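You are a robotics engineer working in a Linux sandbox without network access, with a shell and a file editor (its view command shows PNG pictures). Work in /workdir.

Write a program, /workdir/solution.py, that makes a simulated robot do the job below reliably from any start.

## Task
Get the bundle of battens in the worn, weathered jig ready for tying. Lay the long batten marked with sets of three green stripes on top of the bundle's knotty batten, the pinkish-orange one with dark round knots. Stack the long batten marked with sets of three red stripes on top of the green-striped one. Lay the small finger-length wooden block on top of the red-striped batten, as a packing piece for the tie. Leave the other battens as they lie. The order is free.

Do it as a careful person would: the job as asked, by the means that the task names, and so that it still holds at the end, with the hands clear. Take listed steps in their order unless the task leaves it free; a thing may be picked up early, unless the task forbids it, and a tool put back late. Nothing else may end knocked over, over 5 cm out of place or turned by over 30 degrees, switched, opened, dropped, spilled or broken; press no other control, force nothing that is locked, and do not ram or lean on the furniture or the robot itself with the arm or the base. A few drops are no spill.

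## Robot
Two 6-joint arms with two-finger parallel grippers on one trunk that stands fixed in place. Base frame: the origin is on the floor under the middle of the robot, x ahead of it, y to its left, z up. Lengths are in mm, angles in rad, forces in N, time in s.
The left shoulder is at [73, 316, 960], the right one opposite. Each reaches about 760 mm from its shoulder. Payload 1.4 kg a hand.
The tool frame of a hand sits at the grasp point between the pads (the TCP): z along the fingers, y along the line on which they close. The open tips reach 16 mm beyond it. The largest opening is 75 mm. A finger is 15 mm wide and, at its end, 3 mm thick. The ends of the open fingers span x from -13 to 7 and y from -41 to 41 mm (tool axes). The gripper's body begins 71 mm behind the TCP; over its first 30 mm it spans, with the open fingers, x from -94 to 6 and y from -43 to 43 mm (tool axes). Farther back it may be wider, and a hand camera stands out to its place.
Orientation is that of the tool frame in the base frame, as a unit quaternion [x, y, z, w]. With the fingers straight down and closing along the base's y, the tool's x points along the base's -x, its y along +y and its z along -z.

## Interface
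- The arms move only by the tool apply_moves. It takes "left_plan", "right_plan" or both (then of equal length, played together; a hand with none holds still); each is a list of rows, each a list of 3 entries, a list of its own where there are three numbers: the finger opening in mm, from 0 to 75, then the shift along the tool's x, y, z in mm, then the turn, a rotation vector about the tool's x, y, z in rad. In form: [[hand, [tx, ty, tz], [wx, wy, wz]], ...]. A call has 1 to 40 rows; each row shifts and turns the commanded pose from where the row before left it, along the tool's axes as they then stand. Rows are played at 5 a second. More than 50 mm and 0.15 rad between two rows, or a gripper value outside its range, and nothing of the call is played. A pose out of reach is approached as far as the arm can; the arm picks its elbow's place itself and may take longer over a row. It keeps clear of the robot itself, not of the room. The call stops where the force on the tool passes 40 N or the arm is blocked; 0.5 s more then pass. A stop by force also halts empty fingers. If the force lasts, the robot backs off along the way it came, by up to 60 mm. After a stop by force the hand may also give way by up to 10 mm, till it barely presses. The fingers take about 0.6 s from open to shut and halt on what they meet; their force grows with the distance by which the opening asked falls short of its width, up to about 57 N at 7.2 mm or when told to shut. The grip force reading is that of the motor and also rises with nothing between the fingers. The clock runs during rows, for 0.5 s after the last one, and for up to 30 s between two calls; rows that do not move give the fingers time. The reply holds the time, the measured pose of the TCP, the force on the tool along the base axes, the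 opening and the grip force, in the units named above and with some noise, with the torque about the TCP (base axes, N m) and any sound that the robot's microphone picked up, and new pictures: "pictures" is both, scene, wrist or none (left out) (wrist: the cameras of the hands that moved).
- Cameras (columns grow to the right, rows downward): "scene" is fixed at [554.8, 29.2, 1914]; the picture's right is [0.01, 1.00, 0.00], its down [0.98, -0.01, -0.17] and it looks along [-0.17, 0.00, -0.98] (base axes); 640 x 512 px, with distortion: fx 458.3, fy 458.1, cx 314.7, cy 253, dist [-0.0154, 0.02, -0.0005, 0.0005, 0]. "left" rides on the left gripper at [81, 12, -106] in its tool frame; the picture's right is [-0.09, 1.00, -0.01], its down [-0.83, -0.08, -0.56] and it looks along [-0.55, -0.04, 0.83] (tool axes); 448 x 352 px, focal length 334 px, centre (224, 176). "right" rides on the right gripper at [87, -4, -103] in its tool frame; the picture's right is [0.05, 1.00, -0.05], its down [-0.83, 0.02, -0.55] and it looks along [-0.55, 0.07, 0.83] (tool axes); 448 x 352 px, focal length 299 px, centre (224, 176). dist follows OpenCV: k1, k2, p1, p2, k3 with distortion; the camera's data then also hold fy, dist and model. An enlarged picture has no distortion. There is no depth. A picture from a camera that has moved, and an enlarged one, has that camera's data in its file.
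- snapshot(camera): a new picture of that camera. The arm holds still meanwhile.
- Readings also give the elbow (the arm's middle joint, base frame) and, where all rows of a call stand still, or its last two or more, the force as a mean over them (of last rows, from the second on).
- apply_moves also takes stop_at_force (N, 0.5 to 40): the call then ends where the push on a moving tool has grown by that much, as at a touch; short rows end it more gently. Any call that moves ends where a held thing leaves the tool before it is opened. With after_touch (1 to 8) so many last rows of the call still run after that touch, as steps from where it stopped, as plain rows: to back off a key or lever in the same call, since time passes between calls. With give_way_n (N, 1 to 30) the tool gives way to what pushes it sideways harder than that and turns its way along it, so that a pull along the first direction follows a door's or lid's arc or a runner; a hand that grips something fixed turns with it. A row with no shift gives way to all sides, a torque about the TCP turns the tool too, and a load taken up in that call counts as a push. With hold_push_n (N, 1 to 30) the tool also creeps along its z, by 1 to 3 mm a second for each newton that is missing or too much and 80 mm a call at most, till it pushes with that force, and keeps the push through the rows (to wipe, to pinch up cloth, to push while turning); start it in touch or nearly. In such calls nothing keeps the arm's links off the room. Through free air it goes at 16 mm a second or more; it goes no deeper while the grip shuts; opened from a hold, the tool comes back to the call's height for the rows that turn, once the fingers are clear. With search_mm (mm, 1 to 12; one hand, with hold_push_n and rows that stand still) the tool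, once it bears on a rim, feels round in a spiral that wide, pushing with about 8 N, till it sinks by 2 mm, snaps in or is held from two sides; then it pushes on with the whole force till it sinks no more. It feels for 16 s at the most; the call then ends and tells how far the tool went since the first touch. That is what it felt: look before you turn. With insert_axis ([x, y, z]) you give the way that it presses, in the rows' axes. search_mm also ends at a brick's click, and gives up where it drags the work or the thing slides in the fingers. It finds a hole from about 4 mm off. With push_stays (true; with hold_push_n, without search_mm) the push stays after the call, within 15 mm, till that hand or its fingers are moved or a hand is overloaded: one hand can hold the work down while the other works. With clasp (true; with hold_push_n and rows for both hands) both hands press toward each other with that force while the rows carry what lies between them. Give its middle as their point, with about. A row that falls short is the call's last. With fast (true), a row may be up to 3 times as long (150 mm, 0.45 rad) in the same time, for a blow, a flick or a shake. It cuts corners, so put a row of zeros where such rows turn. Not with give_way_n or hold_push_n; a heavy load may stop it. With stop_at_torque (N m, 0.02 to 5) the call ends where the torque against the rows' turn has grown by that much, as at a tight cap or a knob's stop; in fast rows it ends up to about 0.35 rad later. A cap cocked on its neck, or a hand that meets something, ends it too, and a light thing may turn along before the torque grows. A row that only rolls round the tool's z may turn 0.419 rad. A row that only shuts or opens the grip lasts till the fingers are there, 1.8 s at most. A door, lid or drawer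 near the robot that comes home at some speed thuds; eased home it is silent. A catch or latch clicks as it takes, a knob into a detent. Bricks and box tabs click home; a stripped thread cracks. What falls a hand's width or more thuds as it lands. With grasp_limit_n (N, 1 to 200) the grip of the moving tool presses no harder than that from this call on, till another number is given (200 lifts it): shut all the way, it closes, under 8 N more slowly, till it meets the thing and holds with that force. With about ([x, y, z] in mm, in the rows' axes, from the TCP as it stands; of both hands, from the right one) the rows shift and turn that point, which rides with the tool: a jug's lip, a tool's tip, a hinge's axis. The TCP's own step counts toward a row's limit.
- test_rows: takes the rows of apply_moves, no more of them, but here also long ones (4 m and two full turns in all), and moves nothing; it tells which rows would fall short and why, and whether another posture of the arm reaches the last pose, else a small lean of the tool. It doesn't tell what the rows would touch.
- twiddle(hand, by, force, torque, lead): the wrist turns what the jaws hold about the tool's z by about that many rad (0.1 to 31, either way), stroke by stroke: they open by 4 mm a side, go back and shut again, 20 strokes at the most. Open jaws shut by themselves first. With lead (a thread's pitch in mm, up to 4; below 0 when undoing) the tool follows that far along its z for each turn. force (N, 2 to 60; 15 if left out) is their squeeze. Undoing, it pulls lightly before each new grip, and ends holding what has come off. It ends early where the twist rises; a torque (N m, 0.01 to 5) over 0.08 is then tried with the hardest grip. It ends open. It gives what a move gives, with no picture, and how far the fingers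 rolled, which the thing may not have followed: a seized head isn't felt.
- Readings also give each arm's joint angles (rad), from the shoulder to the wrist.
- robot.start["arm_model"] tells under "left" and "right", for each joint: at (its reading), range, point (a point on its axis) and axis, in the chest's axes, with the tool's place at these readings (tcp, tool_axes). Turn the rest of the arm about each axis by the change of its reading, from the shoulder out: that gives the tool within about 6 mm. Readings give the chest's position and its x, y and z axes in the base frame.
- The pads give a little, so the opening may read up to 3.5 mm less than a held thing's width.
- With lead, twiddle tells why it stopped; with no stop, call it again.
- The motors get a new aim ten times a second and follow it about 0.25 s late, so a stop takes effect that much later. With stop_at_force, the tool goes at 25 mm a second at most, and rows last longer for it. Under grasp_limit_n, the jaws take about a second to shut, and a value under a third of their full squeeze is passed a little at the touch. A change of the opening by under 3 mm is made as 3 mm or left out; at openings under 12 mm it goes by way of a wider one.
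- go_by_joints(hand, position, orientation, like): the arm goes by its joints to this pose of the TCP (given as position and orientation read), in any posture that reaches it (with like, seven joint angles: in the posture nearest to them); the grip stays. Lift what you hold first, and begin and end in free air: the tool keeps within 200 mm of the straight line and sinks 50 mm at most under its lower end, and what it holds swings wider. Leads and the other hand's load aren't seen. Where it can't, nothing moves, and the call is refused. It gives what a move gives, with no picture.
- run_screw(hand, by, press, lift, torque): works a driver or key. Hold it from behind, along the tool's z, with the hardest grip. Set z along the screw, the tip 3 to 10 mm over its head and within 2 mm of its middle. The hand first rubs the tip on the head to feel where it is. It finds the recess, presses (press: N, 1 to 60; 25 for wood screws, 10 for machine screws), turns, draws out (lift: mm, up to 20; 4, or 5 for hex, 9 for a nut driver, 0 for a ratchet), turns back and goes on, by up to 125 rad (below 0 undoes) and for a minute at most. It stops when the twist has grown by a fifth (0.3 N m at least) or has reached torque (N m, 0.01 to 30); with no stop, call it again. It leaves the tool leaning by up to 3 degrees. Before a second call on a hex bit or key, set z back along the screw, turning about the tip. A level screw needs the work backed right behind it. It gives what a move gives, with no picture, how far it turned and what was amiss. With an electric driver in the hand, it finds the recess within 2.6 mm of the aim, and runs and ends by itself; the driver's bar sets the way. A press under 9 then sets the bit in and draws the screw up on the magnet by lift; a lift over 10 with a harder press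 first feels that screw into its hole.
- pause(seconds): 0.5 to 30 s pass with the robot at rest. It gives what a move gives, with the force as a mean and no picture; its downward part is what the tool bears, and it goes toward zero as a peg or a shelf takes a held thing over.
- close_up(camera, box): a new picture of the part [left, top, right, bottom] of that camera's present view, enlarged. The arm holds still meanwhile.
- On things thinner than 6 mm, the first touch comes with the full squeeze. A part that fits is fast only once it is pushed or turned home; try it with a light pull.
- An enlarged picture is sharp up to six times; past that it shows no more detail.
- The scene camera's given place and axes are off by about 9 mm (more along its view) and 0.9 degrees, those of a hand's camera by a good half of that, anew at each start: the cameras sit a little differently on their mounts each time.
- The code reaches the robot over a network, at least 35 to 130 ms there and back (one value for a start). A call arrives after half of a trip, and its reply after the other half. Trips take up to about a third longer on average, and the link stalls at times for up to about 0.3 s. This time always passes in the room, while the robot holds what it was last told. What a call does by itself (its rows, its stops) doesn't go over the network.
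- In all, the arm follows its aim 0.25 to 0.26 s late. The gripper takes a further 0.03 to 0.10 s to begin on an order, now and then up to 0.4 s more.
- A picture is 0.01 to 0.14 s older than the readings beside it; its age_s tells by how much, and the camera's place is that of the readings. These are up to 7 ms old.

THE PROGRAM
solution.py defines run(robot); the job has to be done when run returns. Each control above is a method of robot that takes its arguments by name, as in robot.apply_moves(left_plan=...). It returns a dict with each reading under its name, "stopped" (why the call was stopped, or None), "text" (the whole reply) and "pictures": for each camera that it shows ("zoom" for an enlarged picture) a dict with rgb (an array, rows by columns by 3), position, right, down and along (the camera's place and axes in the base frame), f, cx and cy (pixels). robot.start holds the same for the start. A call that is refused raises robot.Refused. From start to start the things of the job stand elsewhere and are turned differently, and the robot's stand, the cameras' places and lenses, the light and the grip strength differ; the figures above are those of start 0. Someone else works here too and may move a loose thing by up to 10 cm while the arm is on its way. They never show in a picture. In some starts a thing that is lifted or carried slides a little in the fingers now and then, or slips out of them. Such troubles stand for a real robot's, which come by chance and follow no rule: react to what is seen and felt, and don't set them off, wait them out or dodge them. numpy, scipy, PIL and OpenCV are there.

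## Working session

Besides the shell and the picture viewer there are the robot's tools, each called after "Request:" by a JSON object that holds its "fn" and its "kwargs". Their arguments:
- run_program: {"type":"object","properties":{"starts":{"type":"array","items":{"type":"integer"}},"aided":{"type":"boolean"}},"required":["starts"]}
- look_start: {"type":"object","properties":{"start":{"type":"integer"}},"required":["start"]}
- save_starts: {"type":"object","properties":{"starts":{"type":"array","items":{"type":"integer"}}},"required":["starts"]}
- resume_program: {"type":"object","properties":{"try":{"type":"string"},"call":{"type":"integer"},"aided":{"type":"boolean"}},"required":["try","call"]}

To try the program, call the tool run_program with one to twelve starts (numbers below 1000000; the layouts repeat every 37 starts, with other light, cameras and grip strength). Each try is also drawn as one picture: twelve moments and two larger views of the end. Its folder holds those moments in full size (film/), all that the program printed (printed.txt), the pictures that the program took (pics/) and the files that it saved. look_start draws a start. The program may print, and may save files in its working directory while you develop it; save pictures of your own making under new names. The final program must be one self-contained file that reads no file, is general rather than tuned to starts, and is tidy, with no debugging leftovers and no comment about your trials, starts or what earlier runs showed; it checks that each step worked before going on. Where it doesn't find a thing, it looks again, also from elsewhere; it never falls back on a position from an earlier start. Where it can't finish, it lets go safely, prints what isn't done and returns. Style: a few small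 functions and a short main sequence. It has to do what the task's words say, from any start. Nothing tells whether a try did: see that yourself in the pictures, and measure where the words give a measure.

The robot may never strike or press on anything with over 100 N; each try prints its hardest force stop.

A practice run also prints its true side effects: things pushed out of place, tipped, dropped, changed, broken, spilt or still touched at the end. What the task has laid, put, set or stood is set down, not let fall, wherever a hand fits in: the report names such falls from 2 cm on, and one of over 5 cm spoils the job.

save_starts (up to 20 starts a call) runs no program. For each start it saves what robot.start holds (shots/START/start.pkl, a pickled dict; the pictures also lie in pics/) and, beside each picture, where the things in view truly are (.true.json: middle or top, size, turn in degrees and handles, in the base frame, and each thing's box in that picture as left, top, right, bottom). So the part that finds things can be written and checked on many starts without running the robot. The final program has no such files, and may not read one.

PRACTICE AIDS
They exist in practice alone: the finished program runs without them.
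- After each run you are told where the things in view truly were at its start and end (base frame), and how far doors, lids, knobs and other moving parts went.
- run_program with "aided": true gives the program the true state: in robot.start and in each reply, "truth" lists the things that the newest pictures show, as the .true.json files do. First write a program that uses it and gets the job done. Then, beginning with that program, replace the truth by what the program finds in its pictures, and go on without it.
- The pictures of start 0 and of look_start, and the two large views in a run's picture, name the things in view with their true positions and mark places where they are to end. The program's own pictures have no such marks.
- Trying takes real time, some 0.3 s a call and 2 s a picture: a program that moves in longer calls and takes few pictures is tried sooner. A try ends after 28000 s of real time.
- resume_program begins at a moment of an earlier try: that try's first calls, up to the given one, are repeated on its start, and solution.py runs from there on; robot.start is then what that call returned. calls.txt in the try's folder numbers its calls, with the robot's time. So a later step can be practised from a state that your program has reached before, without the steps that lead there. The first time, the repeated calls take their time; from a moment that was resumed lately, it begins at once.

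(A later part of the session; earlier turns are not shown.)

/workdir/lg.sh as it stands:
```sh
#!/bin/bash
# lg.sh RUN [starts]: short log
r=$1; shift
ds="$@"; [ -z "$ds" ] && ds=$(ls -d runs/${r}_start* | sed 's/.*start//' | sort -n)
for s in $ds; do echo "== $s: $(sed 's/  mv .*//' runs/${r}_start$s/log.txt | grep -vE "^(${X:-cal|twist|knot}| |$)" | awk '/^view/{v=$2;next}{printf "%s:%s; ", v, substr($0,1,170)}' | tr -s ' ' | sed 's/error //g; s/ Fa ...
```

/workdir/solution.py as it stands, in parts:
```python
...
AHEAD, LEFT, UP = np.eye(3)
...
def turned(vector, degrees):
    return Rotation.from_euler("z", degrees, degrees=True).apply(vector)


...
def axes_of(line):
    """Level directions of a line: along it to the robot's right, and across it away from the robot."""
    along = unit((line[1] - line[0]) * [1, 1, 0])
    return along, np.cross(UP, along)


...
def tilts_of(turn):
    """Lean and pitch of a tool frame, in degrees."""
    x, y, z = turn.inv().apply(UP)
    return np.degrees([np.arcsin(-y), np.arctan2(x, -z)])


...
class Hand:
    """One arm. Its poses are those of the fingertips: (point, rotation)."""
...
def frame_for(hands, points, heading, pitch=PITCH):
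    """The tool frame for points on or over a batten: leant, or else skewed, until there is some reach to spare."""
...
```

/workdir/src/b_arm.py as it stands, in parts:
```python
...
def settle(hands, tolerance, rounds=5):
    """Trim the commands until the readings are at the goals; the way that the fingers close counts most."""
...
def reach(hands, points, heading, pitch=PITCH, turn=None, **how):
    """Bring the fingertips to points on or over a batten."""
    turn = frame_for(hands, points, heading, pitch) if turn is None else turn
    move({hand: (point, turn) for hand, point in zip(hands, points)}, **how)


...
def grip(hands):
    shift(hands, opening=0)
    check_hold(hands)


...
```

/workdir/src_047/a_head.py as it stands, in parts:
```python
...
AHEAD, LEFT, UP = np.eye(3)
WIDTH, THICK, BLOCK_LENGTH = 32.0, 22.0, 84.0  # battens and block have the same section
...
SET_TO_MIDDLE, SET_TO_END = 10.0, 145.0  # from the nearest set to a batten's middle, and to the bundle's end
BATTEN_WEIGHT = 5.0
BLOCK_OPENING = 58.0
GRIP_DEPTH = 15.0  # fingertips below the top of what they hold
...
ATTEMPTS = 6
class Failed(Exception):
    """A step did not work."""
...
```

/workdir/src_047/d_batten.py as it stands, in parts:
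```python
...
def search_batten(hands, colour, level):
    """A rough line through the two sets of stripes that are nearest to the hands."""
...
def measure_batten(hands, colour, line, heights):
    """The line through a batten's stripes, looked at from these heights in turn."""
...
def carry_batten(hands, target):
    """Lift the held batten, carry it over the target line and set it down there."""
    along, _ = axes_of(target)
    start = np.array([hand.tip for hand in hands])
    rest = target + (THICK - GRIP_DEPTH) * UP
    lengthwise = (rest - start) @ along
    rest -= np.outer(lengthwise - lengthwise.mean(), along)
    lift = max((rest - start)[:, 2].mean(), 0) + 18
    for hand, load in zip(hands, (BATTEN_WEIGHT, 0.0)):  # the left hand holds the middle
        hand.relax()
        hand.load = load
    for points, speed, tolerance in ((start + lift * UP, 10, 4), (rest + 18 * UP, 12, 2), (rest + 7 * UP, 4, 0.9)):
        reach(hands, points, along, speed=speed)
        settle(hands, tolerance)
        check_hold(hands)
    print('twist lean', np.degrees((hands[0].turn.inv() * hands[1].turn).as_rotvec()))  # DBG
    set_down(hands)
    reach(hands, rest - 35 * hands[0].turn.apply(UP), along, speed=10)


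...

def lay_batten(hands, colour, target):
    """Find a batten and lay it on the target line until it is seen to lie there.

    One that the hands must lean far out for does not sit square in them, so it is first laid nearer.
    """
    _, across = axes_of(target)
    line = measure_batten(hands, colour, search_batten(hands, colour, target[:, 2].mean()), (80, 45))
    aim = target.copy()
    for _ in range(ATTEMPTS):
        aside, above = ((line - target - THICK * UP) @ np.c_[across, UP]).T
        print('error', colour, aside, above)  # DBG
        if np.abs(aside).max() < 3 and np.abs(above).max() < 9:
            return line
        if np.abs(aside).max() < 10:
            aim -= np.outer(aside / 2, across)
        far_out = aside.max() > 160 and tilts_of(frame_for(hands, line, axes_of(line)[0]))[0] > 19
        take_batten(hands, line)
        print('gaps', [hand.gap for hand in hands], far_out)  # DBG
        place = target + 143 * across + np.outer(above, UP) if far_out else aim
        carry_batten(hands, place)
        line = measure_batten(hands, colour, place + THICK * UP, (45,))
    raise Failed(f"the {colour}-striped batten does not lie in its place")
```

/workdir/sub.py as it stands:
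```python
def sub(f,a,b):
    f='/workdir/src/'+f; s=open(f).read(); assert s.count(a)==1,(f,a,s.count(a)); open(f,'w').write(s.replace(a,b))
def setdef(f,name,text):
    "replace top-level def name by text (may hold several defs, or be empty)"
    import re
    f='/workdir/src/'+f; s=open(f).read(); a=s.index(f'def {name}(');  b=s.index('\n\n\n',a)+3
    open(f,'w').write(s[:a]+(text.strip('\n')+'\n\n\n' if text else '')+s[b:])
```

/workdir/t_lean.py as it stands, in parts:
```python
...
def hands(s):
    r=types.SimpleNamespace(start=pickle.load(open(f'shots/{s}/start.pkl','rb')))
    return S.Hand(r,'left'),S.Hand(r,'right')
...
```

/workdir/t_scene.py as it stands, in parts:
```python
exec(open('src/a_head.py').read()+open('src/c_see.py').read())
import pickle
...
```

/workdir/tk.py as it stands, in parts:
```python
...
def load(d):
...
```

View /workdir/pics/o.png

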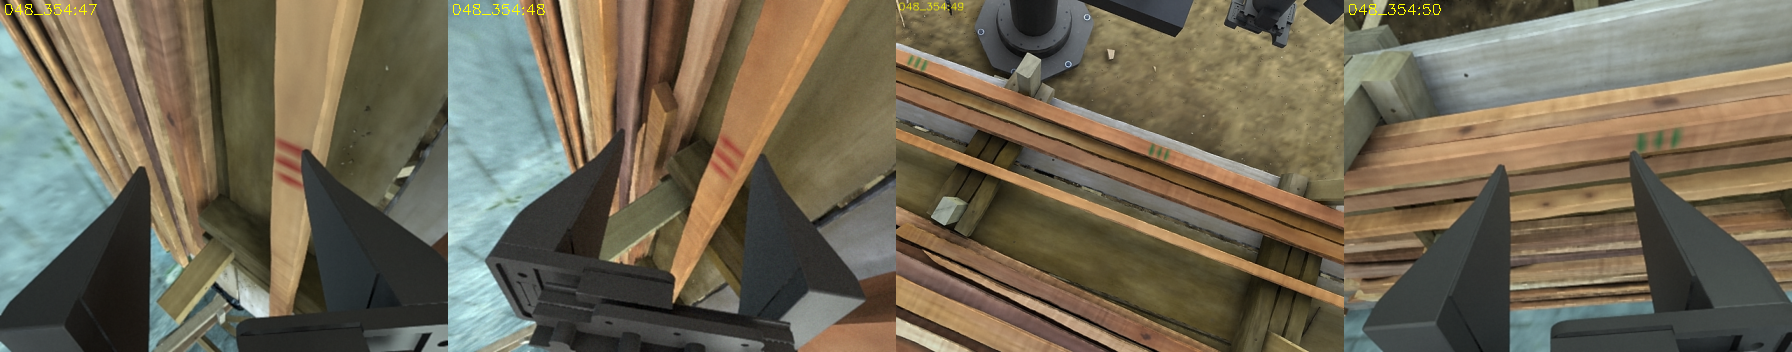

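```bash
cd /workdir && cat runs/03[1-9]*/log.txt runs/04*/log.txt | grep "grip<take_batten" | python -c "
import sys,re,collections
D=collections.defaultdict(list)
for l in sys.stdin:
    m=re.findall(r'ln(-?\d+) g([\d.]+)',l)
    if len(m)==2: D[abs(int(m[0][0]))].append(round(float(m[0][1])/2+float(m[1][1])/2))
for k in sorted(D): print(k,dict(collections.Counter(D[k])))"
cat > t45.py <<'E'
import pickle,json,types,sys,numpy as np
from solution import *
from multiprocessing import Pool
def f(s):
    R=types.SimpleNamespace(start=pickle.load(open(f'shots/{s}/start.pkl','rb')))
    H=Hand(R,'left'),Hand(R,'right')
    T={t['name'].split('-')[0].split()[0]:t for t in json.load(open(f'shots/{s}/pics/000_scene.true.json'))['things']}
    t=T['red']; al=turned(AHEAD,t['yaw']); p=np.array(t['centre']); k=T['knotty']; ac=turned(LEFT,k['yaw'])
    out=[]
    for sh,pitch in ((0,-15),(80,-15),(80,-25)):
        L=np.array([p-7*al,p+(518+sh)*al]); v=(L-k['centre'])@ac
        L2=L+np.outer(143-v,ac)
        out.append([round(tilts_of(frame_for(H,x,axes_of(x)[0],pitch))[0]) for x in (L,L2)])
    return s,v.round(),out
with Pool(8) as P:
    for r in P.map(f,list(range(37))+[40]):
        if r[2][0][0]>=12: print(*r)
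E
python t45.py
```

```text
0 {32: 89}
2 {32: 26}
4 {32: 33}
6 {32: 11}
8 {32: 2}
10 {32: 11}
12 {32: 24}
14 {32: 18}
16 {32: 4}
18 {32: 1}
20 {32: 6}
22 {37: 3, 32: 1}
24 {38: 1}
28 {38: 3}
30 {38: 1}
32 {38: 1}
34 {38: 4}
42 {38: 1}
7 [128. 128.] [[16, 18], [10, 12], [6, 10]]
8 [129. 140.] [[14, 18], [14, 18], [12, 16]]
10 [129. 139.] [[16, 18], [12, 14], [12, 12]]
11 [217. 207.] [[18, 2], [18, 2], [18, 2]]
14 [149. 180.] [[24, 18], [18, 10], [14, 6]]
15 [173. 173.] [[14, 8], [14, 8], [14, 6]]
16 [179. 168.] [[14, 8], [8, 2], [6, 0]]
18 [158. 169.] [[24, 18], [18, 14], [16, 12]]
20 [128. 139.] [[12, 12], [8, 8], [6, 6]]
21 [176. 218.] [[42, 26], [34, 18], [34, 16]]
22 [143. 153.] [[14, 14], [14, 14], [14, 14]]
26 [128. 139.] [[16, 16], [12, 14], [12, 14]]
28 [201. 191.] [[22, 12], [20, 10], [20, 10]]
31 [173. 205.] [[36, 24], [30, 16], [28, 14]]
33 [169. 190.] [[22, 12], [18, 8], [18, 8]]
34 [160. 182.] [[20, 12], [18, 10], [18, 8]]
35 [199. 157.] [[30, 18], [30, 18], [28, 16]]
36 [129. 140.] [[12, 12], [6, 8], [4, 4]]
40 [137. 127.] [[26, 28], [26, 28], [26, 28]]
```

```bash
cd /workdir && cat > ed.py <<'E'
from sub import *
setdef('d_batten.py','take_batten','''
def holds_on(line):
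    """Where the hands hold the batten on a line: the left one at its middle, the right one near its end."""
    return line + np.outer([0, 80], axes_of(line)[0]) - THICK / 2 * UP


def straddle(hands, line):
    """Slide the fingers down on both sides of a batten, no wider open than it needs. Gives their lean."""
    (along, _), middles = axes_of(line), holds_on(line)
    turn = frame_for(hands, middles, along)
    pointing, lean = turn.apply(UP), abs(tilts_of(turn)[0])
    sine, cosine = np.sin(np.radians(lean)), np.cos(np.radians(lean))
    reach(hands, middles - (THICK + WIDTH / 2 * sine) * pointing, along, turn=turn, speed=15,
          opening=WIDTH * cosine + THICK * sine + 12)
    settle(hands, 1.5)
    reach(hands, middles + (GRIP_DEPTH - THICK / 2 + max(lean - 18, 0) / 2) * pointing, along, turn=turn, speed=8)
    settle(hands, 2.0)
    return lean


def drag_batten(hands, target):
    """Draw the straddled batten to the target line without squeezing it, and take the fingers off it."""
    (along, _), points = axes_of(target), holds_on(target) - 7 * UP
    reach(hands, points, along, opening=np.hypot(WIDTH, THICK) + 3, speed=8)
    settle(hands, 3, rounds=2)
    reach(hands, points - 40 * hands[0].turn.apply(UP), along, speed=10)
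''')
sub('d_batten.py','''    """Lift the held batten, carry it over the target line and set it down there."""
    along, _ = axes_of(target)
''','''    """Grip and lift the straddled batten, carry it over the target line and set it down there."""
    along, _ = axes_of(target)
    grip(hands)
    print('gaps', [hand.gap for hand in hands])  # DBG
''')
sub('d_batten.py','rest = target + (THICK - GRIP_DEPTH) * UP','rest = holds_on(target) + (THICK / 2 - GRIP_DEPTH) * UP')
setdef('d_batten.py','lay_batten','''
def lay_batten(hands, colour, base):
    """Find a batten and lay it on the base line until it is seen to lie there. Gives its line.

    One that the hands must lean far out for could roll over in their grip, so it is first dragged nearer.
    """
    _, across = axes_of(base)
    line = measure_batten(hands, colour, search_batten(hands, colour, base[:, 2].mean()), (80, 45))
    aim = base + THICK * UP
    for _ in range(ATTEMPTS):
        aside, above = ((line - base - THICK * UP) @ np.c_[across, UP]).T
        print('error', colour, aside, above)  # DBG
        if np.abs(aside).max() < 3 and np.abs(above).max() < 9:
            return line
        if np.abs(aside).max() < 10:
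            aim -= np.outer(aside / 2, across)
        far_out = straddle(hands, line) > 19 and aside.max() > BESIDE_BUNDLE + 12
        bring, target = (drag_batten, line + np.outer(BESIDE_BUNDLE - aside, across)) if far_out else (carry_batten, aim)
        bring(hands, target)
        line = measure_batten(hands, colour, target, (45,))
    raise Failed(f"the {colour}-striped batten does not lie in its place")
''')
sub('d_batten.py','''        far_out = straddle(hands, line) > 19 and aside.max() > BESIDE_BUNDLE + 12
        bring, target = (drag_batten, line + np.outer(BESIDE_BUNDLE - aside, across)) if far_out else (carry_batten, aim)
        bring(hands, target)
        line = measure_batten(hands, colour, target, (45,))
''','''        if straddle(hands, line) > 19 and aside.max() > BESIDE_BUNDLE + 12:
            line += np.outer(BESIDE_BUNDLE - aside, across)
            drag_batten(hands, line)
        else:
            line = aim
            carry_batten(hands, line)
        line = measure_batten(hands, colour, line, (45,))
''')
sub('a_head.py','''BATTEN_WEIGHT''','''BESIDE_BUNDLE = 140.0  # from the knotty batten to one that leaves a leaning hand just room beside the bundle
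BATTEN_WEIGHT''')
E
python ed.py && ./build.sh
```

```text
1029 solution.py
```

Request:
{"fn": "run_program", "kwargs": {"starts": [354,391,364,368,361,347,351,40]}}

```text
start 354: the program ran to its end; ended at 518 s after 347 calls; force stops 0; side effects: none; picture: runs/049_start354/film.png
truly, at the start (base frame, mm): green-marked batten middle [525.0, 460.0, 889.0], turned -87.0 degrees; knotty batten middle [457.0, 444.0, 867.0], turned -88.0 degrees; red-marked batten middle [632.0, 495.0, 845.0], turned -84.0 degrees; short batten end middle [542.0, -304.0, 785.0], turned 55.0 degrees; wooden batten middle [457.0, 448.0, 845.0], turned -88.0 degrees; wooden batten middle [490.0, 449.0, 867.0], turned -88.0 degrees; wooden batten middle [522.0, 461.0, 867.0], turned -88.0 degrees; wooden batten middle [523.0, 443.0, 845.0], turned -88.0 degrees
truly, at the end (base frame, mm): green-marked batten middle [456.0, 460.0, 889.0], turned -88.0 degrees; knotty batten middle [455.0, 444.0, 867.0], turned -88.0 degrees; red-marked batten middle [457.0, 460.0, 911.0], turned -88.0 degrees; short batten end middle [458.0, 460.0, 933.0], turned -89.0 degrees; wooden batten middle [457.0, 448.0, 845.0], turned -88.0 degrees; wooden batten middle [487.0, 449.0, 867.0], turned -88.0 degrees; wooden batten middle [490.0, 445.0, 845.0], turned -88.0 degrees; wooden batten middle [518.0, 461.0, 867.0], turned -88.0 degrees; wooden batten middle [523.0, 443.0, 845.0], turned -88.0 degrees

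start 391: the program ran to its end; ended at 429 s after 264 calls; force stops 0; side effects: none; picture: runs/049_start391/film.png
truly, at the start (base frame, mm): green-marked batten middle [525.0, 460.0, 881.0], turned -87.0 degrees; knotty batten middle [457.0, 444.0, 859.0], turned -88.0 degrees; red-marked batten middle [632.0, 495.0, 837.0], turned -84.0 degrees; short batten end middle [542.0, -304.0, 777.0], turned 55.0 degrees; wooden batten middle [457.0, 448.0, 837.0], turned -88.0 degrees; wooden batten middle [490.0, 449.0, 859.0], turned -88.0 degrees; wooden batten middle [490.0, 445.0, 837.0], turned -88.0 degrees; wooden batten middle [522.0, 461.0, 859.0], turned -88.0 degrees; wooden batten middle [523.0, 443.0, 837.0], turned -88.0 degrees
truly, at the end (base frame, mm): green-marked batten middle [457.0, 460.0, 881.0], turned -88.0 degrees; knotty batten middle [456.0, 444.0, 859.0], turned -88.0 degrees; red-marked batten middle [458.0, 457.0, 903.0], turned -88.0 degrees; short batten end middle [458.0, 457.0, 925.0], turned -89.0 degrees; wooden batten middle [457.0, 448.0, 837.0], turned -88.0 degrees; wooden batten middle [488.0, 449.0, 859.0], turned -88.0 degrees; wooden batten middle [490.0, 445.0, 837.0], turned -88.0 degrees; wooden batten middle [519.0, 461.0, 859.0], turned -88.0 degrees; wooden batten middle [523.0, 443.0, 837.0], turned -88.0 degrees

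start 364: the program ran to its end; ended at 534 s after 321 calls; force stops 0; side effects: none; picture: runs/049_start364/film.png
truly, at the start (base frame, mm): green-marked batten middle [471.0, 453.0, 892.0], turned -85.0 degrees; knotty batten middle [404.0, 434.0, 870.0], turned -85.0 degrees; red-marked batten middle [569.0, 537.0, 848.0], turned -82.0 degrees; short batten end middle [533.0, -157.0, 788.0], turned -49.0 degrees; wooden batten middle [404.0, 438.0, 848.0], turned -85.0 degrees; wooden batten middle [437.0, 440.0, 870.0], turned -85.0 degrees; wooden batten middle [468.0, 454.0, 870.0], turned -85.0 degrees; wooden batten middle [470.0, 436.0, 848.0], turned -85.0 degrees
truly, at the end (base frame, mm): green-marked batten middle [404.0, 449.0, 892.0], turned -85.0 degrees; knotty batten middle [404.0, 434.0, 870.0], turned -85.0 degrees; red-marked batten middle [402.0, 449.0, 914.0], turned -85.0 degrees; short batten end middle [401.0, 454.0, 936.0], turned 94.0 degrees; wooden batten middle [404.0, 438.0, 848.0], turned -85.0 degrees; wooden batten middle [437.0, 440.0, 870.0], turned -85.0 degrees; wooden batten middle [437.0, 437.0, 848.0], turned -85.0 degrees; wooden batten middle [471.0, 456.0, 870.0], turned -85.0 degrees; wooden batten middle [474.0, 439.0, 848.0], turned -85.0 degrees

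start 368: the program ran to its end; ended at 315 s after 240 calls; force stops 0; side effects: none; picture: runs/049_start368/film.png
truly, at the start (base frame, mm): green-marked batten middle [565.0, 368.0, 884.0], turned -96.0 degrees; knotty batten middle [495.0, 362.0, 862.0], turned -97.0 degrees; red-marked batten middle [697.0, 378.0, 840.0], turned -101.0 degrees; short batten end middle [418.0, -215.0, 780.0], turned 42.0 degrees; wooden batten middle [496.0, 366.0, 840.0], turned -97.0 degrees; wooden batten middle [528.0, 362.0, 862.0], turned -97.0 degrees; wooden batten middle [528.0, 359.0, 840.0], turned -97.0 degrees; wooden batten middle [562.0, 370.0, 862.0], turned -97.0 degrees; wooden batten middle [560.0, 351.0, 840.0], turned -97.0 degrees
truly, at the end (base frame, mm): green-marked batten middle [496.0, 377.0, 884.0], turned -97.0 degrees; knotty batten middle [494.0, 363.0, 862.0], turned -97.0 degrees; red-marked batten middle [649.0, 384.0, 840.0], turned -98.0 degrees; short batten end middle [418.0, -215.0, 780.0], turned 42.0 degrees; wooden batten middle [496.0, 366.0, 840.0], turned -97.0 degrees; wooden batten middle [527.0, 363.0, 862.0], turned -97.0 degrees; wooden batten middle [528.0, 359.0, 840.0], turned -97.0 degrees; wooden batten middle [560.0, 370.0, 862.0], turned -97.0 degrees

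start 361: the program ran to its end; ended at 386 s after 260 calls; force stops 0; side effects: none; picture: runs/049_start361/film.png
truly, at the start (base frame, mm): green-marked batten middle [487.0, 426.0, 882.0], turned -85.0 degrees; knotty batten middle [420.0, 407.0, 860.0], turned -86.0 degrees; red-marked batten middle [625.0, 359.0, 838.0], turned -87.0 degrees; short batten end middle [641.0, -288.0, 778.0], turned 179.0 degrees; wooden batten middle [420.0, 411.0, 838.0], turned -86.0 degrees; wooden batten middle [452.0, 414.0, 860.0], turned -86.0 degrees; wooden batten middle [453.0, 410.0, 838.0], turned -86.0 degrees; wooden batten middle [484.0, 428.0, 860.0], turned -86.0 degrees; wooden batten middle [486.0, 409.0, 838.0], turned -86.0 degrees
truly, at the end (base frame, mm): green-marked batten middle [421.0, 423.0, 882.0], turned -86.0 degrees; knotty batten middle [420.0, 407.0, 860.0], turned -86.0 degrees; red-marked batten middle [421.0, 421.0, 904.0], turned -86.0 degrees; short batten end middle [422.0, 419.0, 926.0], turned 97.0 degrees; wooden batten middle [420.0, 411.0, 838.0], turned -86.0 degrees; wooden batten middle [452.0, 414.0, 860.0], turned -86.0 degrees; wooden batten middle [453.0, 410.0, 838.0], turned -86.0 degrees; wooden batten middle [484.0, 428.0, 860.0], turned -86.0 degrees; wooden batten middle [486.0, 409.0, 838.0], turned -86.0 degrees

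start 347: the program ran to its end; ended at 415 s after 269 calls; force stops 0; side effects: none; picture: runs/049_start347/film.png
truly, at the start (base frame, mm): green-marked batten middle [505.0, 460.0, 885.0], turned -89.0 degrees; knotty batten middle [436.0, 446.0, 863.0], turned -90.0 degrees; red-marked batten middle [585.0, 493.0, 841.0], turned -87.0 degrees; short batten end middle [486.0, -172.0, 781.0], turned 53.0 degrees; wooden batten middle [436.0, 450.0, 841.0], turned -90.0 degrees; wooden batten middle [469.0, 450.0, 863.0], turned -90.0 degrees; wooden batten middle [469.0, 447.0, 841.0], turned -90.0 degrees; wooden batten middle [502.0, 461.0, 863.0], turned -90.0 degrees; wooden batten middle [502.0, 443.0, 841.0], turned -90.0 degrees
truly, at the end (base frame, mm): green-marked batten middle [435.0, 463.0, 885.0], turned -90.0 degrees; knotty batten middle [436.0, 446.0, 863.0], turned -90.0 degrees; red-marked batten middle [437.0, 462.0, 907.0], turned -90.0 degrees; short batten end middle [436.0, 462.0, 929.0], turned -89.0 degrees; wooden batten middle [436.0, 450.0, 841.0], turned -90.0 degrees; wooden batten middle [469.0, 450.0, 863.0], turned -90.0 degrees; wooden batten middle [469.0, 447.0, 841.0], turned -90.0 degrees; wooden batten middle [502.0, 461.0, 863.0], turned -90.0 degrees; wooden batten middle [502.0, 443.0, 841.0], turned -90.0 degrees

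start 351: the program ran to its end; ended at 893 s after 537 calls; force stops 0; side effects: none; picture: runs/049_start351/film.png
truly, at the start (base frame, mm): green-marked batten middle [539.0, 417.0, 887.0], turned -90.0 degrees; knotty batten middle [471.0, 404.0, 865.0], turned -91.0 degrees; red-marked batten middle [630.0, 445.0, 843.0], turned -90.0 degrees; short batten end middle [426.0, -171.0, 783.0], turned -130.0 degrees; wooden batten middle [471.0, 408.0, 843.0], turned -91.0 degrees; wooden batten middle [503.0, 407.0, 865.0], turned -91.0 degrees; wooden batten middle [503.0, 404.0, 843.0], turned -91.0 degrees; wooden batten middle [536.0, 418.0, 865.0], turned -91.0 degrees; wooden batten middle [536.0, 400.0, 843.0], turned -91.0 degrees
truly, at the end (base frame, mm): green-marked batten middle [473.0, 420.0, 887.0], turned -91.0 degrees; knotty batten middle [471.0, 404.0, 865.0], turned -91.0 degrees; red-marked batten middle [475.0, 418.0, 909.0], turned -91.0 degrees; short batten end middle [426.0, -171.0, 783.0], turned -130.0 degrees; wooden batten middle [471.0, 408.0, 843.0], turned -91.0 degrees; wooden batten middle [503.0, 407.0, 865.0], turned -91.0 degrees; wooden batten middle [503.0, 404.0, 843.0], turned -91.0 degrees; wooden batten middle [536.0, 418.0, 865.0], turned -91.0 degrees; wooden batten middle [536.0, 400.0, 843.0], turned -91.0 degrees

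start 40: the program ran to its end; ended at 434 s after 285 calls; force stops 0; side effects: none; picture: runs/049_start40/film.png
truly, at the start (base frame, mm): green-marked batten middle [616.0, 349.0, 886.0], turned -93.0 degrees; knotty batten middle [547.0, 339.0, 864.0], turned -93.0 degrees; red-marked batten middle [685.0, 354.0, 842.0], turned -94.0 degrees; short batten end middle [591.0, -581.0, 782.0], turned -101.0 degrees; wooden batten middle [547.0, 343.0, 842.0], turned -93.0 degrees; wooden batten middle [580.0, 341.0, 864.0], turned -93.0 degrees; wooden batten middle [580.0, 338.0, 842.0], turned -93.0 degrees; wooden batten middle [613.0, 351.0, 864.0], turned -93.0 degrees; wooden batten middle [612.0, 332.0, 842.0], turned -93.0 degrees
truly, at the end (base frame, mm): green-marked batten middle [548.0, 356.0, 886.0], turned -93.0 degrees; knotty batten middle [545.0, 339.0, 864.0], turned -93.0 degrees; red-marked batten middle [549.0, 355.0, 908.0], turned -93.0 degrees; short batten end middle [517.0, -167.0, 930.0], turned 87.0 degrees; wooden batten middle [547.0, 343.0, 842.0], turned -93.0 degrees
```

```bash
cd /workdir; r=$(ls runs | tail -1 | cut -c1-3); X='cal|knot|gap |twist|way|seat|block|relook' N=700 ./lg.sh $r
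```

```text
== 40: 37:green [68.1 71.6] [0.2 0.1]; 37:gaps [31.8, 31.8]; 39:green [0.6 0. ] [-0.3 1.2]; 45:red [137.4 129.6] [-65.7 -68.3]; 45:lay_batten: a hand is held up; 51:red [142.7 137.8] [-66.2 -68.2]; 51:lay_batten: a hand is held up; 57:red [146.4 143.6] [-65.9 -68. ]; 57:lay_batten: a hand is held up; 64:red [150.4 150.1] [-65.6 -68.6]; 64:gaps [38.2, 38.2]; 66:red [-3.4 -6.5] [-0.4 -0.9]; 66:gaps [31.8, 32.0]; 68:red [-0.2 -0.7] [-0.5 -0.9]; 77:The block lies near the red-striped batten's end, where the left hand cannot take it on.; 
== 347: 38:green [66.8 71.9] [-0.2 -0.4]; 38:gaps [32.0, 32.0]; 40:green [-0.5 -3.5] [ 0.2 -0. ]; 40:gaps [32.0, 32.0]; 42:green [-2.3 -2.8] [0.3 0. ]; 48:red [148.4 174.4] [-65.4 -67.1]; 48:gaps [32.0, 32.0]; 50:red [ 2.6 -1.5] [-0.7 -0.6]; 58:pinched 31.3; 
== 351: 37:green [64.8 76.5] [-0.3 -1. ]; 37:gaps [31.9, 31.9]; 39:green [-3. -3.2] [-0.2 -2. ]; 39:gaps [31.9, 31.9]; 41:green [ 0.5 -2.1] [ 0.2 -2.2]; 47:red [155.7 172.2] [-66. -62.8]; 47:gaps [31.9, 31.9]; 49:red [-1. -3.5] [-0.7 0. ]; 49:gaps [31.9, 31.9]; 51:red [-2.1 -3.8] [-0.8 -0.7]; 51:gaps [31.9, 31.9]; 53:red [1.5 1.6] [-0.3 -0.5]; 66:place_block: the block was not found; 78:place_block: the block was not found; 90:place_block: the block was not found; 102:place_block: the block was not found; 114:place_block: the block was not found; 126:place_block: the block was not found; 126:Not done: block on the red one; 
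== 354: 40:green [66.2 73.6] [ 0.4 -0.1]; 40:gaps [31.9, 31.9]; 42:green [ 0. -2.5] [-0.3 0.1]; 49:red [174.2 212. ] [-62.8 -66.2]; 51:red [136.8 127.3] [-63.5 -65.6]; 51:lay_batten: a hand is held up; 57:red [136.2 127.6] [-64.2 -66.5]; 57:lay_batten: a hand is held up; 63:red [137. 129.7] [-64.2 -66.3]; 63:lay_batten: a hand is held up; 69:red [137.4 131.8] [-63.7 -66.6]; 69:gaps [31.9, 32.1]; 71:red [ 0.5 -3. ] [-0.4 -0.4]; 71:gaps [31.9, 32.1]; 73:red [-0.2 -3. ] [-0.4 -0.5]; 
== 361: 37:green [66.3 71.2] [-0. 0.2]; 37:gaps [31.7, 32.0]; 39:green [-3. -5.5] [-0. -0.3]; 39:gaps [31.7, 32.0]; 41:green [-0. -2.8] [ 0.3 -0.7]; 47:red [201.6 192.1] [-65.8 -66.2]; 47:gaps [31.7, 31.7]; 49:red [ 1. -4.] [-0.7 -0.4]; 49:gaps [31.7, 32.0]; 51:red [ 0. -2.5] [-0.6 -0.4]; 
== 364: 37:green [66. 72.4] [-0.4 0. ]; 37:gaps [31.7, 32.0]; 39:green [-2. -3.5] [0.2 0.6]; 39:gaps [32.0, 32.0]; 41:green [-1. -1.7] [-0.2 0.7]; 47:red [172.6 199.5] [-64.4 -70.2]; 47:lay_batten: a hand is held up; 53:red [139.5 128.7] [-65.2 -68.2]; 53:gaps [31.7, 32.5]; 55:red [ 0.5 -3. ] [-0.3 -0.7]; 55:gaps [32.0, 32.0]; 57:red [-2.2 -2. ] [-0.4 -1. ]; 63:pinched 33.8; 
== 368: 37:green [66. 72.] [-0.2 -0.7]; 37:gaps [31.8, 31.9]; 39:green [-1.5 -2.5] [0.5 0.6]; 45:red [198.9 160.1] [-64.3 -68.4]; 45:lay_batten: a hand is held up; 51:red [198.6 164.6] [-64.5 -68.2]; 51:lay_batten: a hand is held up; 57:red [158.6 135.2] [-66. -67.9]; 57:lay_batten: a hand is held up; 63:red [159.3 139. ] [-66. -67.8]; 63:lay_batten: a hand is held up; 69:red [157.1 140.7] [-65.5 -67.8]; 69:lay_batten: a hand is held up; 75:red [149. 130.4] [-66.6 -67.7]; 75:lay_batten: a hand is held up; 75:Not done: red-striped batten on the green one; block on the red one; 
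== 391: 37:green [65.4 71.5] [ 0.1 -0.1]; 37:gaps [31.9, 32.2]; 39:green [ 0.5 -2.5] [-0.5 0.3]; 45:red [175. 209.4] [-62.7 -65.2]; 47:red [134.4 124.5] [-63.9 -65.2]; 47:lay_batten: a hand is held up; 53:red [133.2 126.2] [-64.2 -65.6]; 53:gaps [31.9, 31.9]; 55:red [-0. -3.] [ 0. -0.2]; 
```

```bash
cd /workdir && cat > mv.sh <<'E'
#!/bin/bash
# mv.sh RUN START pattern k before after
f=runs/${1}_start$2/log.txt; n=$(grep -n "$3" $f | sed -n ${4}p | cut -d: -f1)
sed -n "$((n-$5)),$((n+$6))p" $f | grep -vE "^view|park<|stand_by|hover<" | sed 's/<lay_batten//; s/  mv //; s/ r\[[^]]*\]//g; s/<persist//; s/\.\([] ]\)/\1/g' | tr -s ' ' | cut -c1-220
E
chmod +x mv.sh; ./mv.sh 049 368 "error red" 1 0 90; echo; ./mv.sh 049 354 "error red" 1 0 30
```

```text
error red [198.9 160.1] [-64.3 -68.4]
reach<straddle | l [682 386 865] e[0.6 0.3 0.9] t[0 0 0] ln-30 g50.8 | r [ 567 -214 862] e[ 0.4 1.8 -4.5] t[0 0 0] ln-30 g50.8
shift<settle<straddle | l [682 386 865] e[-1.6 -0.9 -6.7] t[-0 -0 -1] ln-30 g50.8 | r [ 567 -214 862] e[ 1.2 0.2 -2.2] t[-0 -1 3] ln-30 g50.8
shift<settle<straddle | l [682 386 865] e[-1 0 -4.2] t[1 0 4] ln-30 g50.8 | r [ 567 -214 862] e[ 0.9 -0.1 -0.1] t[-1 -1 5] ln-30 g50.8
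shift<settle<straddle | l [682 386 865] e[ 0.7 -0.2 0.3] t[1 0 7] ln-30 g50.8 | r [ 567 -214 862] e[-0.8 -0.3 -0.6] t[-2 -1 5] ln-30 g50.8
reach<straddle | l [703 392 832] e[ 0.5 -0.3 19 ] t[1 0 7] ln-30 g50.8 | r [ 588 -207 828] e[ 1.7 -0.8 16 ] t[-2 -1 5] ln-30 g50.8
shift<settle<straddle | l [703 392 832] e[2.4 0.8 3.5] t[ 1 1 -6] ln-30 g50.8 | r [ 588 -207 828] e[ 7.5 0.4 10.3] t[-3 -1 -7] ln-30 g50.7
shift<settle<straddle | l [703 392 832] e[ 1.2 0.7 -3.2] t[-1 0 -9] ln-30 g50.8 | r [ 588 -207 828] e[8 0.6 9.5] t[ -8 -1 -14] ln-30 g50.5
shift<settle<straddle | l [703 392 832] e[ 0.7 -0.1 -3.7] t[-1 -0 -7] ln-30 g50.8 | r [ 588 -207 828] e[7.9 1.1 9.8] t[-10 -1 -15] ln-30 g50.5
shift<settle<straddle | l [703 392 832] e[ 0.5 -0 -3.6] t[-2 -0 -4] ln-30 g50.8 | r [ 588 -207 828] e[7.9 1.1 9.8] t[-10 -2 -15] ln-30 g50.5
shift<settle<straddle | l [703 392 832] e[-1.2 -0.4 -4.4] t[-2 -0 -2] ln-30 g50.8 | r [ 588 -207 828] e[ 8.1 0.7 10.2] t[-10 -3 -15] ln-30 g50.5
lay_batten: a hand is held up
error red [198.6 164.6] [-64.5 -68.2]
reach<straddle | l [682 386 865] e[-1.7 -0.5 -7.4] t[0 0 0] ln-30 g50.8 | r [ 572 -215 862] e[-0.2 1.5 -5.3] t[0 0 0] ln-30 g50.8
shift<settle<straddle | l [682 386 865] e[-0.7 -0.6 -5 ] t[1 0 5] ln-30 g50.8 | r [ 572 -215 862] e[-0.4 0.3 -5.1] t[ 0 -1 4] ln-30 g50.8
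shift<settle<straddle | l [682 386 865] e[ 0.3 -0.3 -1.4] t[2 1 9] ln-30 g50.8 | r [ 572 -215 862] e[ 0.9 0.5 -0.9] t[ 0 -1 7] ln-30 g50.8
reach<straddle | l [702 393 832] e[ 1.1 -0.6 20.2] t[2 1 9] ln-30 g50.8 | r [ 593 -209 829] e[-0.7 -0.8 9.3] t[ 0 -1 7] ln-30 g50.8
shift<settle<straddle | l [702 393 832] e[2.6 0.9 2.5] t[ 1 1 -5] ln-30 g50.8 | r [ 593 -209 829] e[ 0.9 -0.6 3.6] t[ 1 -1 1] ln-30 g50.8
shift<settle<straddle | l [702 393 832] e[-0.1 0.3 -0.9] t[-1 0 -7] ln-30 g50.8 | r [ 593 -209 829] e[2.2 0.1 2.9] t[ 0 -0 -2] ln-30 g50.8
shift<settle<straddle | l [702 393 832] e[ 0.1 0.2 -0.4] t[-1 0 -7] ln-30 g50.8 | r [ 593 -209 829] e[ 0.7 -0.2 0.8] t[-1 -0 -4] ln-30 g50.8
reach<drag_batten | l [639 398 833] e[22.4 -1.9 7.3] t[-1 0 -7] ln-16 g42.0 | r [ 568 -208 830] e[-0.4 0.8 -1.4] t[-1 -0 -4] ln-16 g41.9
shift<settle<drag_batten | l [639 398 833] e[18.5 -1.1 6.6] t[-10 2 -12] ln-16 g42.1 | r [ 568 -208 830] e[-0.3 0.9 -0.6] t[-1 -1 -3] ln-16 g41.9
shift<settle<drag_batten | l [639 398 833] e[18 -0.8 6.7] t[-10 2 -15] ln-16 g42.0 | r [ 568 -208 830] e[ 0.1 0.4 -0.4] t[-1 -2 -2] ln-16 g41.9
lay_batten: a hand is held up
error red [158.6 135.2] [-66 -67.9]
reach<straddle | l [646 391 864] e[1.7 0.3 5.4] t[0 0 0] ln-22 g49.8 | r [ 549 -213 862] e[ 3 2.9 -3.5] t[0 0 0] ln-22 g49.8
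shift<settle<straddle | l [646 391 864] e[-0.4 -0.1 -3.4] t[-1 -0 -4] ln-22 g49.8 | r [ 549 -213 862] e[ 0.8 1.4 -1.2] t[-2 -2 2] ln-22 g49.8
shift<settle<straddle | l [646 391 864] e[-0.2 -1.2 -4.2] t[-1 -0 -1] ln-22 g49.8 | r [ 549 -213 862] e[ 0.6 1.1 -1.4] t[-3 -3 3] ln-22 g49.8
shift<settle<straddle | l [646 391 864] e[-0.8 -0.6 -3.9] t[-1 1 1] ln-22 g49.8 | r [ 549 -213 862] e[ 0.7 -0.3 -1.1] t[-3 -4 4] ln-22 g49.8
shift<settle<straddle | l [646 391 864] e[-0.5 -0.5 0.4] t[-0 1 4] ln-22 g49.8 | r [ 549 -213 862] e[-0.5 -0.6 -0.2] t[-4 -4 5] ln-22 g49.8
reach<straddle | l [660 398 833] e[-1 0.3 9.9] t[-0 1 4] ln-22 g49.8 | r [ 562 -206 832] e[ 2.4 -2.4 15.8] t[-4 -4 5] ln-22 g49.7
shift<settle<straddle | l [660 398 833] e[2 0.7 6.3] t[ 0 1 -3] ln-22 g49.8 | r [ 562 -206 832] e[ 5.8 -1.3 11.8] t[-5 -2 -6] ln-22 g49.7
shift<settle<straddle | l [660 398 833] e[-0.3 0.4 -1 ] t[-1 0 -7] ln-22 g49.8 | r [ 562 -206 832] e[ 9.2 -1.1 10.7] t[ -9 -1 -14] ln-22 g49.6
shift<settle<straddle | l [660 398 833] e[-0.2 -0.4 -1 ] t[-1 0 -6] ln-22 g49.8 | r [ 562 -206 832] e[10 -0.9 10.3] t[-10 -0 -15] ln-22 g49.6
shift<settle<straddle | l [660 398 833] e[-0.2 -0.2 -0.9] t[-1 0 -6] ln-22 g49.8 | r [ 562 -206 832] e[10 -0.9 10.3] t[-10 0 -15] ln-22 g49.6
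shift<settle<straddle | l [660 398 833] e[-0.2 -0.1 -0.9] t[-0 1 -5] ln-22 g49.8 | r [ 562 -206 832] e[ 9.9 -0.8 10.3] t[-10 1 -15] ln-22 g49.6
lay_batten: a hand is held up
error red [159.3 139 ] [-66 -67.8]
reach<straddle | l [647 391 864] e[ 0.2 -0.6 5.8] t[0 0 0] ln-22 g49.8 | r [ 553 -213 862] e[ 0.2 0.6 -6.3] t[0 0 0] ln-22 g49.8
shift<settle<straddle | l [647 391 864] e[ 1.5 -0.4 5.8] t[-0 0 -4] ln-22 g49.8 | r [ 553 -213 862] e[ 0.8 1.1 -3.7] t[-0 -0 4] ln-22 g49.8
shift<settle<straddle | l [647 391 864] e[ 0.3 -1.5 -0.6] t[-1 1 -8] ln-22 g49.8 | r [ 553 -213 862] e[ 0.5 0.1 -1 ] t[-1 -1 7] ln-22 g49.8
reach<straddle | l [661 398 833] e[ 0.1 -0.3 -0.8] t[-1 1 -8] ln-22 g49.8 | r [ 567 -207 832] e[ 1 -1.9 12.3] t[-1 -1 7] ln-22 g49.8
shift<settle<straddle | l [661 398 833] e[ 0.1 -0.5 -0.8] t[-1 1 -8] ln-22 g49.8 | r [ 567 -207 832] e[ 4.8 -0.7 9.5] t[-1 0 -2] ln-22 g49.7
shift<settle<straddle | l [661 398 833] e[ 0.3 -0.2 0.4] t[-1 1 -7] ln-22 g49.8 | r [ 567 -207 832] e[ 6 -0.4 7.4] t[-5 1 -8] ln-22 g49.6
shift<settle<straddle | l [661 398 833] e[-0.2 -0.3 -0.1] t[-2 1 -7] ln-22 g49.8 | r [ 567 -207 832] e[8.1 0.2 6.9] t[ -9 1 -13] ln-22 g49.6
shift<settle<straddle | l [661 398 833] e[-0.2 -0.3 -0.1] t[-1 2 -7] ln-22 g49.8 | r [ 567 -207 832] e[8.5 0.3 6.7] t[-10 1 -15] ln-22 g49.6

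error red [174.2 212 ] [-62.8 -66.2]
reach<straddle | l [622 506 871] e[ 1.6 -1.5 6.6] t[0 0 0] ln-36 g50.8 | r [ 681 -112 867] e[-0.9 -0.5 -8 ] t[0 0 0] ln-36 g50.8
shift<settle<straddle | l [622 506 871] e[ 0.6 -0.5 0.4] t[-1 1 -5] ln-36 g50.8 | r [ 681 -112 867] e[-2 -1 -7.5] t[1 0 6] ln-36 g50.8
shift<settle<straddle | l [622 506 871] e[ 0.5 -0.8 0.4] t[-2 1 -5] ln-36 g50.8 | r [ 681 -112 867] e[-0 -0.2 -2.3] t[ 2 1 11] ln-36 g50.8
shift<settle<straddle | l [622 506 871] e[-0.1 0.9 0.6] t[-2 2 -5] ln-36 g50.8 | r [ 681 -112 867] e[-0.2 0.2 -2.2] t[ 2 1 12] ln-36 g50.8
shift<settle<straddle | l [622 506 871] e[0.3 1.1 0.8] t[-2 1 -6] ln-36 g50.8 | r [ 681 -112 867] e[0.5 0.5 0.1] t[ 2 1 14] ln-36 g50.8
reach<straddle | l [646 520 837] e[-2.5 -1.6 -2.8] t[-2 1 -6] ln-36 g50.8 | r [705 -98 833] e[ 1.4 -0.8 20.4] t[ 2 1 14] ln-36 g50.8
shift<settle<straddle | l [646 520 837] e[ 0.7 0.2 -0.7] t[-0 2 -4] ln-36 g50.8 | r [705 -98 833] e[ 2.7 -0.1 8.7] t[ 1 2 -0] ln-36 g50.8
shift<settle<straddle | l [646 520 837] e[ 2.2 0.9 -0.4] t[-1 2 -3] ln-36 g50.8 | r [705 -98 833] e[ 1.2 -0.8 -0.2] t[-1 2 -6] ln-36 g50.8
reach<drag_batten | l [605 515 840] e[9.7 1.6 5.6] t[-1 2 -3] ln-18 g41.9 | r [ 621 -104 836] e[10.3 -1 -3.6] t[-1 2 -6] ln-18 g41.9
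shift<settle<drag_batten | l [605 515 840] e[8.5 1.7 4.7] t[-7 1 -7] ln-18 g41.9 | r [ 621 -104 836] e[ 8.2 -1.3 -1.8] t[-8 2 -4] ln-18 g41.6
shift<settle<drag_batten | l [605 515 840] e[9.7 2.5 0 ] t[-10 0 -10] ln-18 g42.1 | r [ 621 -104 836] e[ 6.4 -0.9 -0.3] t[-10 3 -3] ln-18 g41.6
reach<drag_batten | l [592 504 876] e[ -7.5 -0.7 -20.6] t[-10 0 -10] ln-16 g41.9 | r [ 607 -115 872] e[-10.3 1.5 -7.2] t[-10 3 -3] ln-16 g41.9
error red [136.8 127.3] [-63.5 -65.6]
reach<straddle | l [595 502 871] e[-7.2 -3.4 -5.9] t[-10 0 -10] ln-16 g48.9 | r [ 600 -117 868] e[-1.4 12.9 1.9] t[-10 3 -3] ln-16 g48.6
shift<settle<straddle | l [595 502 871] e[-0.4 -0.2 -2.2] t[-5 2 -6] ln-16 g48.9 | r [ 600 -117 868] e[-0.7 2.7 0.9] t[-9 -6 -4] ln-16 g48.6
reach<straddle | l [603 510 843] e[-3 -0.8 -2 ] t[-5 2 -6] ln-16 g48.9 | r [ 608 -109 840] e[ 1.3 -3.2 15.9] t[-9 -6 -4] ln-16 g48.6
shift<settle<straddle | l [603 510 843] e[ 0.2 2 -3.7] t[-3 3 -5] ln-16 g48.9 | r [ 608 -109 840] e[ 5.8 -1.2 11.2] t[-10 -4 -15] ln-16 g48.6
shift<settle<straddle | l [603 510 843] e[-0.4 1.3 -3.8] t[-3 2 -2] ln-16 g48.9 | r [ 608 -109 840] e[ 6 -0.8 10.9] t[-10 -3 -15] ln-16 g48.6
shift<settle<straddle | l [603 510 843] e[-1 1.1 -2.9] t[-3 1 1] ln-16 g48.9 | r [ 608 -109 840] e[ 6 -0.8 10.9] t[-10 -2 -15] ln-16 g48.6
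shift<settle<straddle | l [603 510 843] e[-1 0.4 -4.4] t[-2 -0 3] ln-16 g48.9 | r [ 608 -109 840] e[ 6 -0.7 10.9] t[-10 -2 -15] ln-16 g48.6
shift<settle<straddle | l [603 510 843] e[-0.3 0.1 -0.6] t[-1 -0 6] ln-16 g48.9 | r [ 608 -109 840] e[ 6 -0.7 10.9] t[-10 -1 -15] ln-16 g48.6
lay_batten: a hand is held up
```

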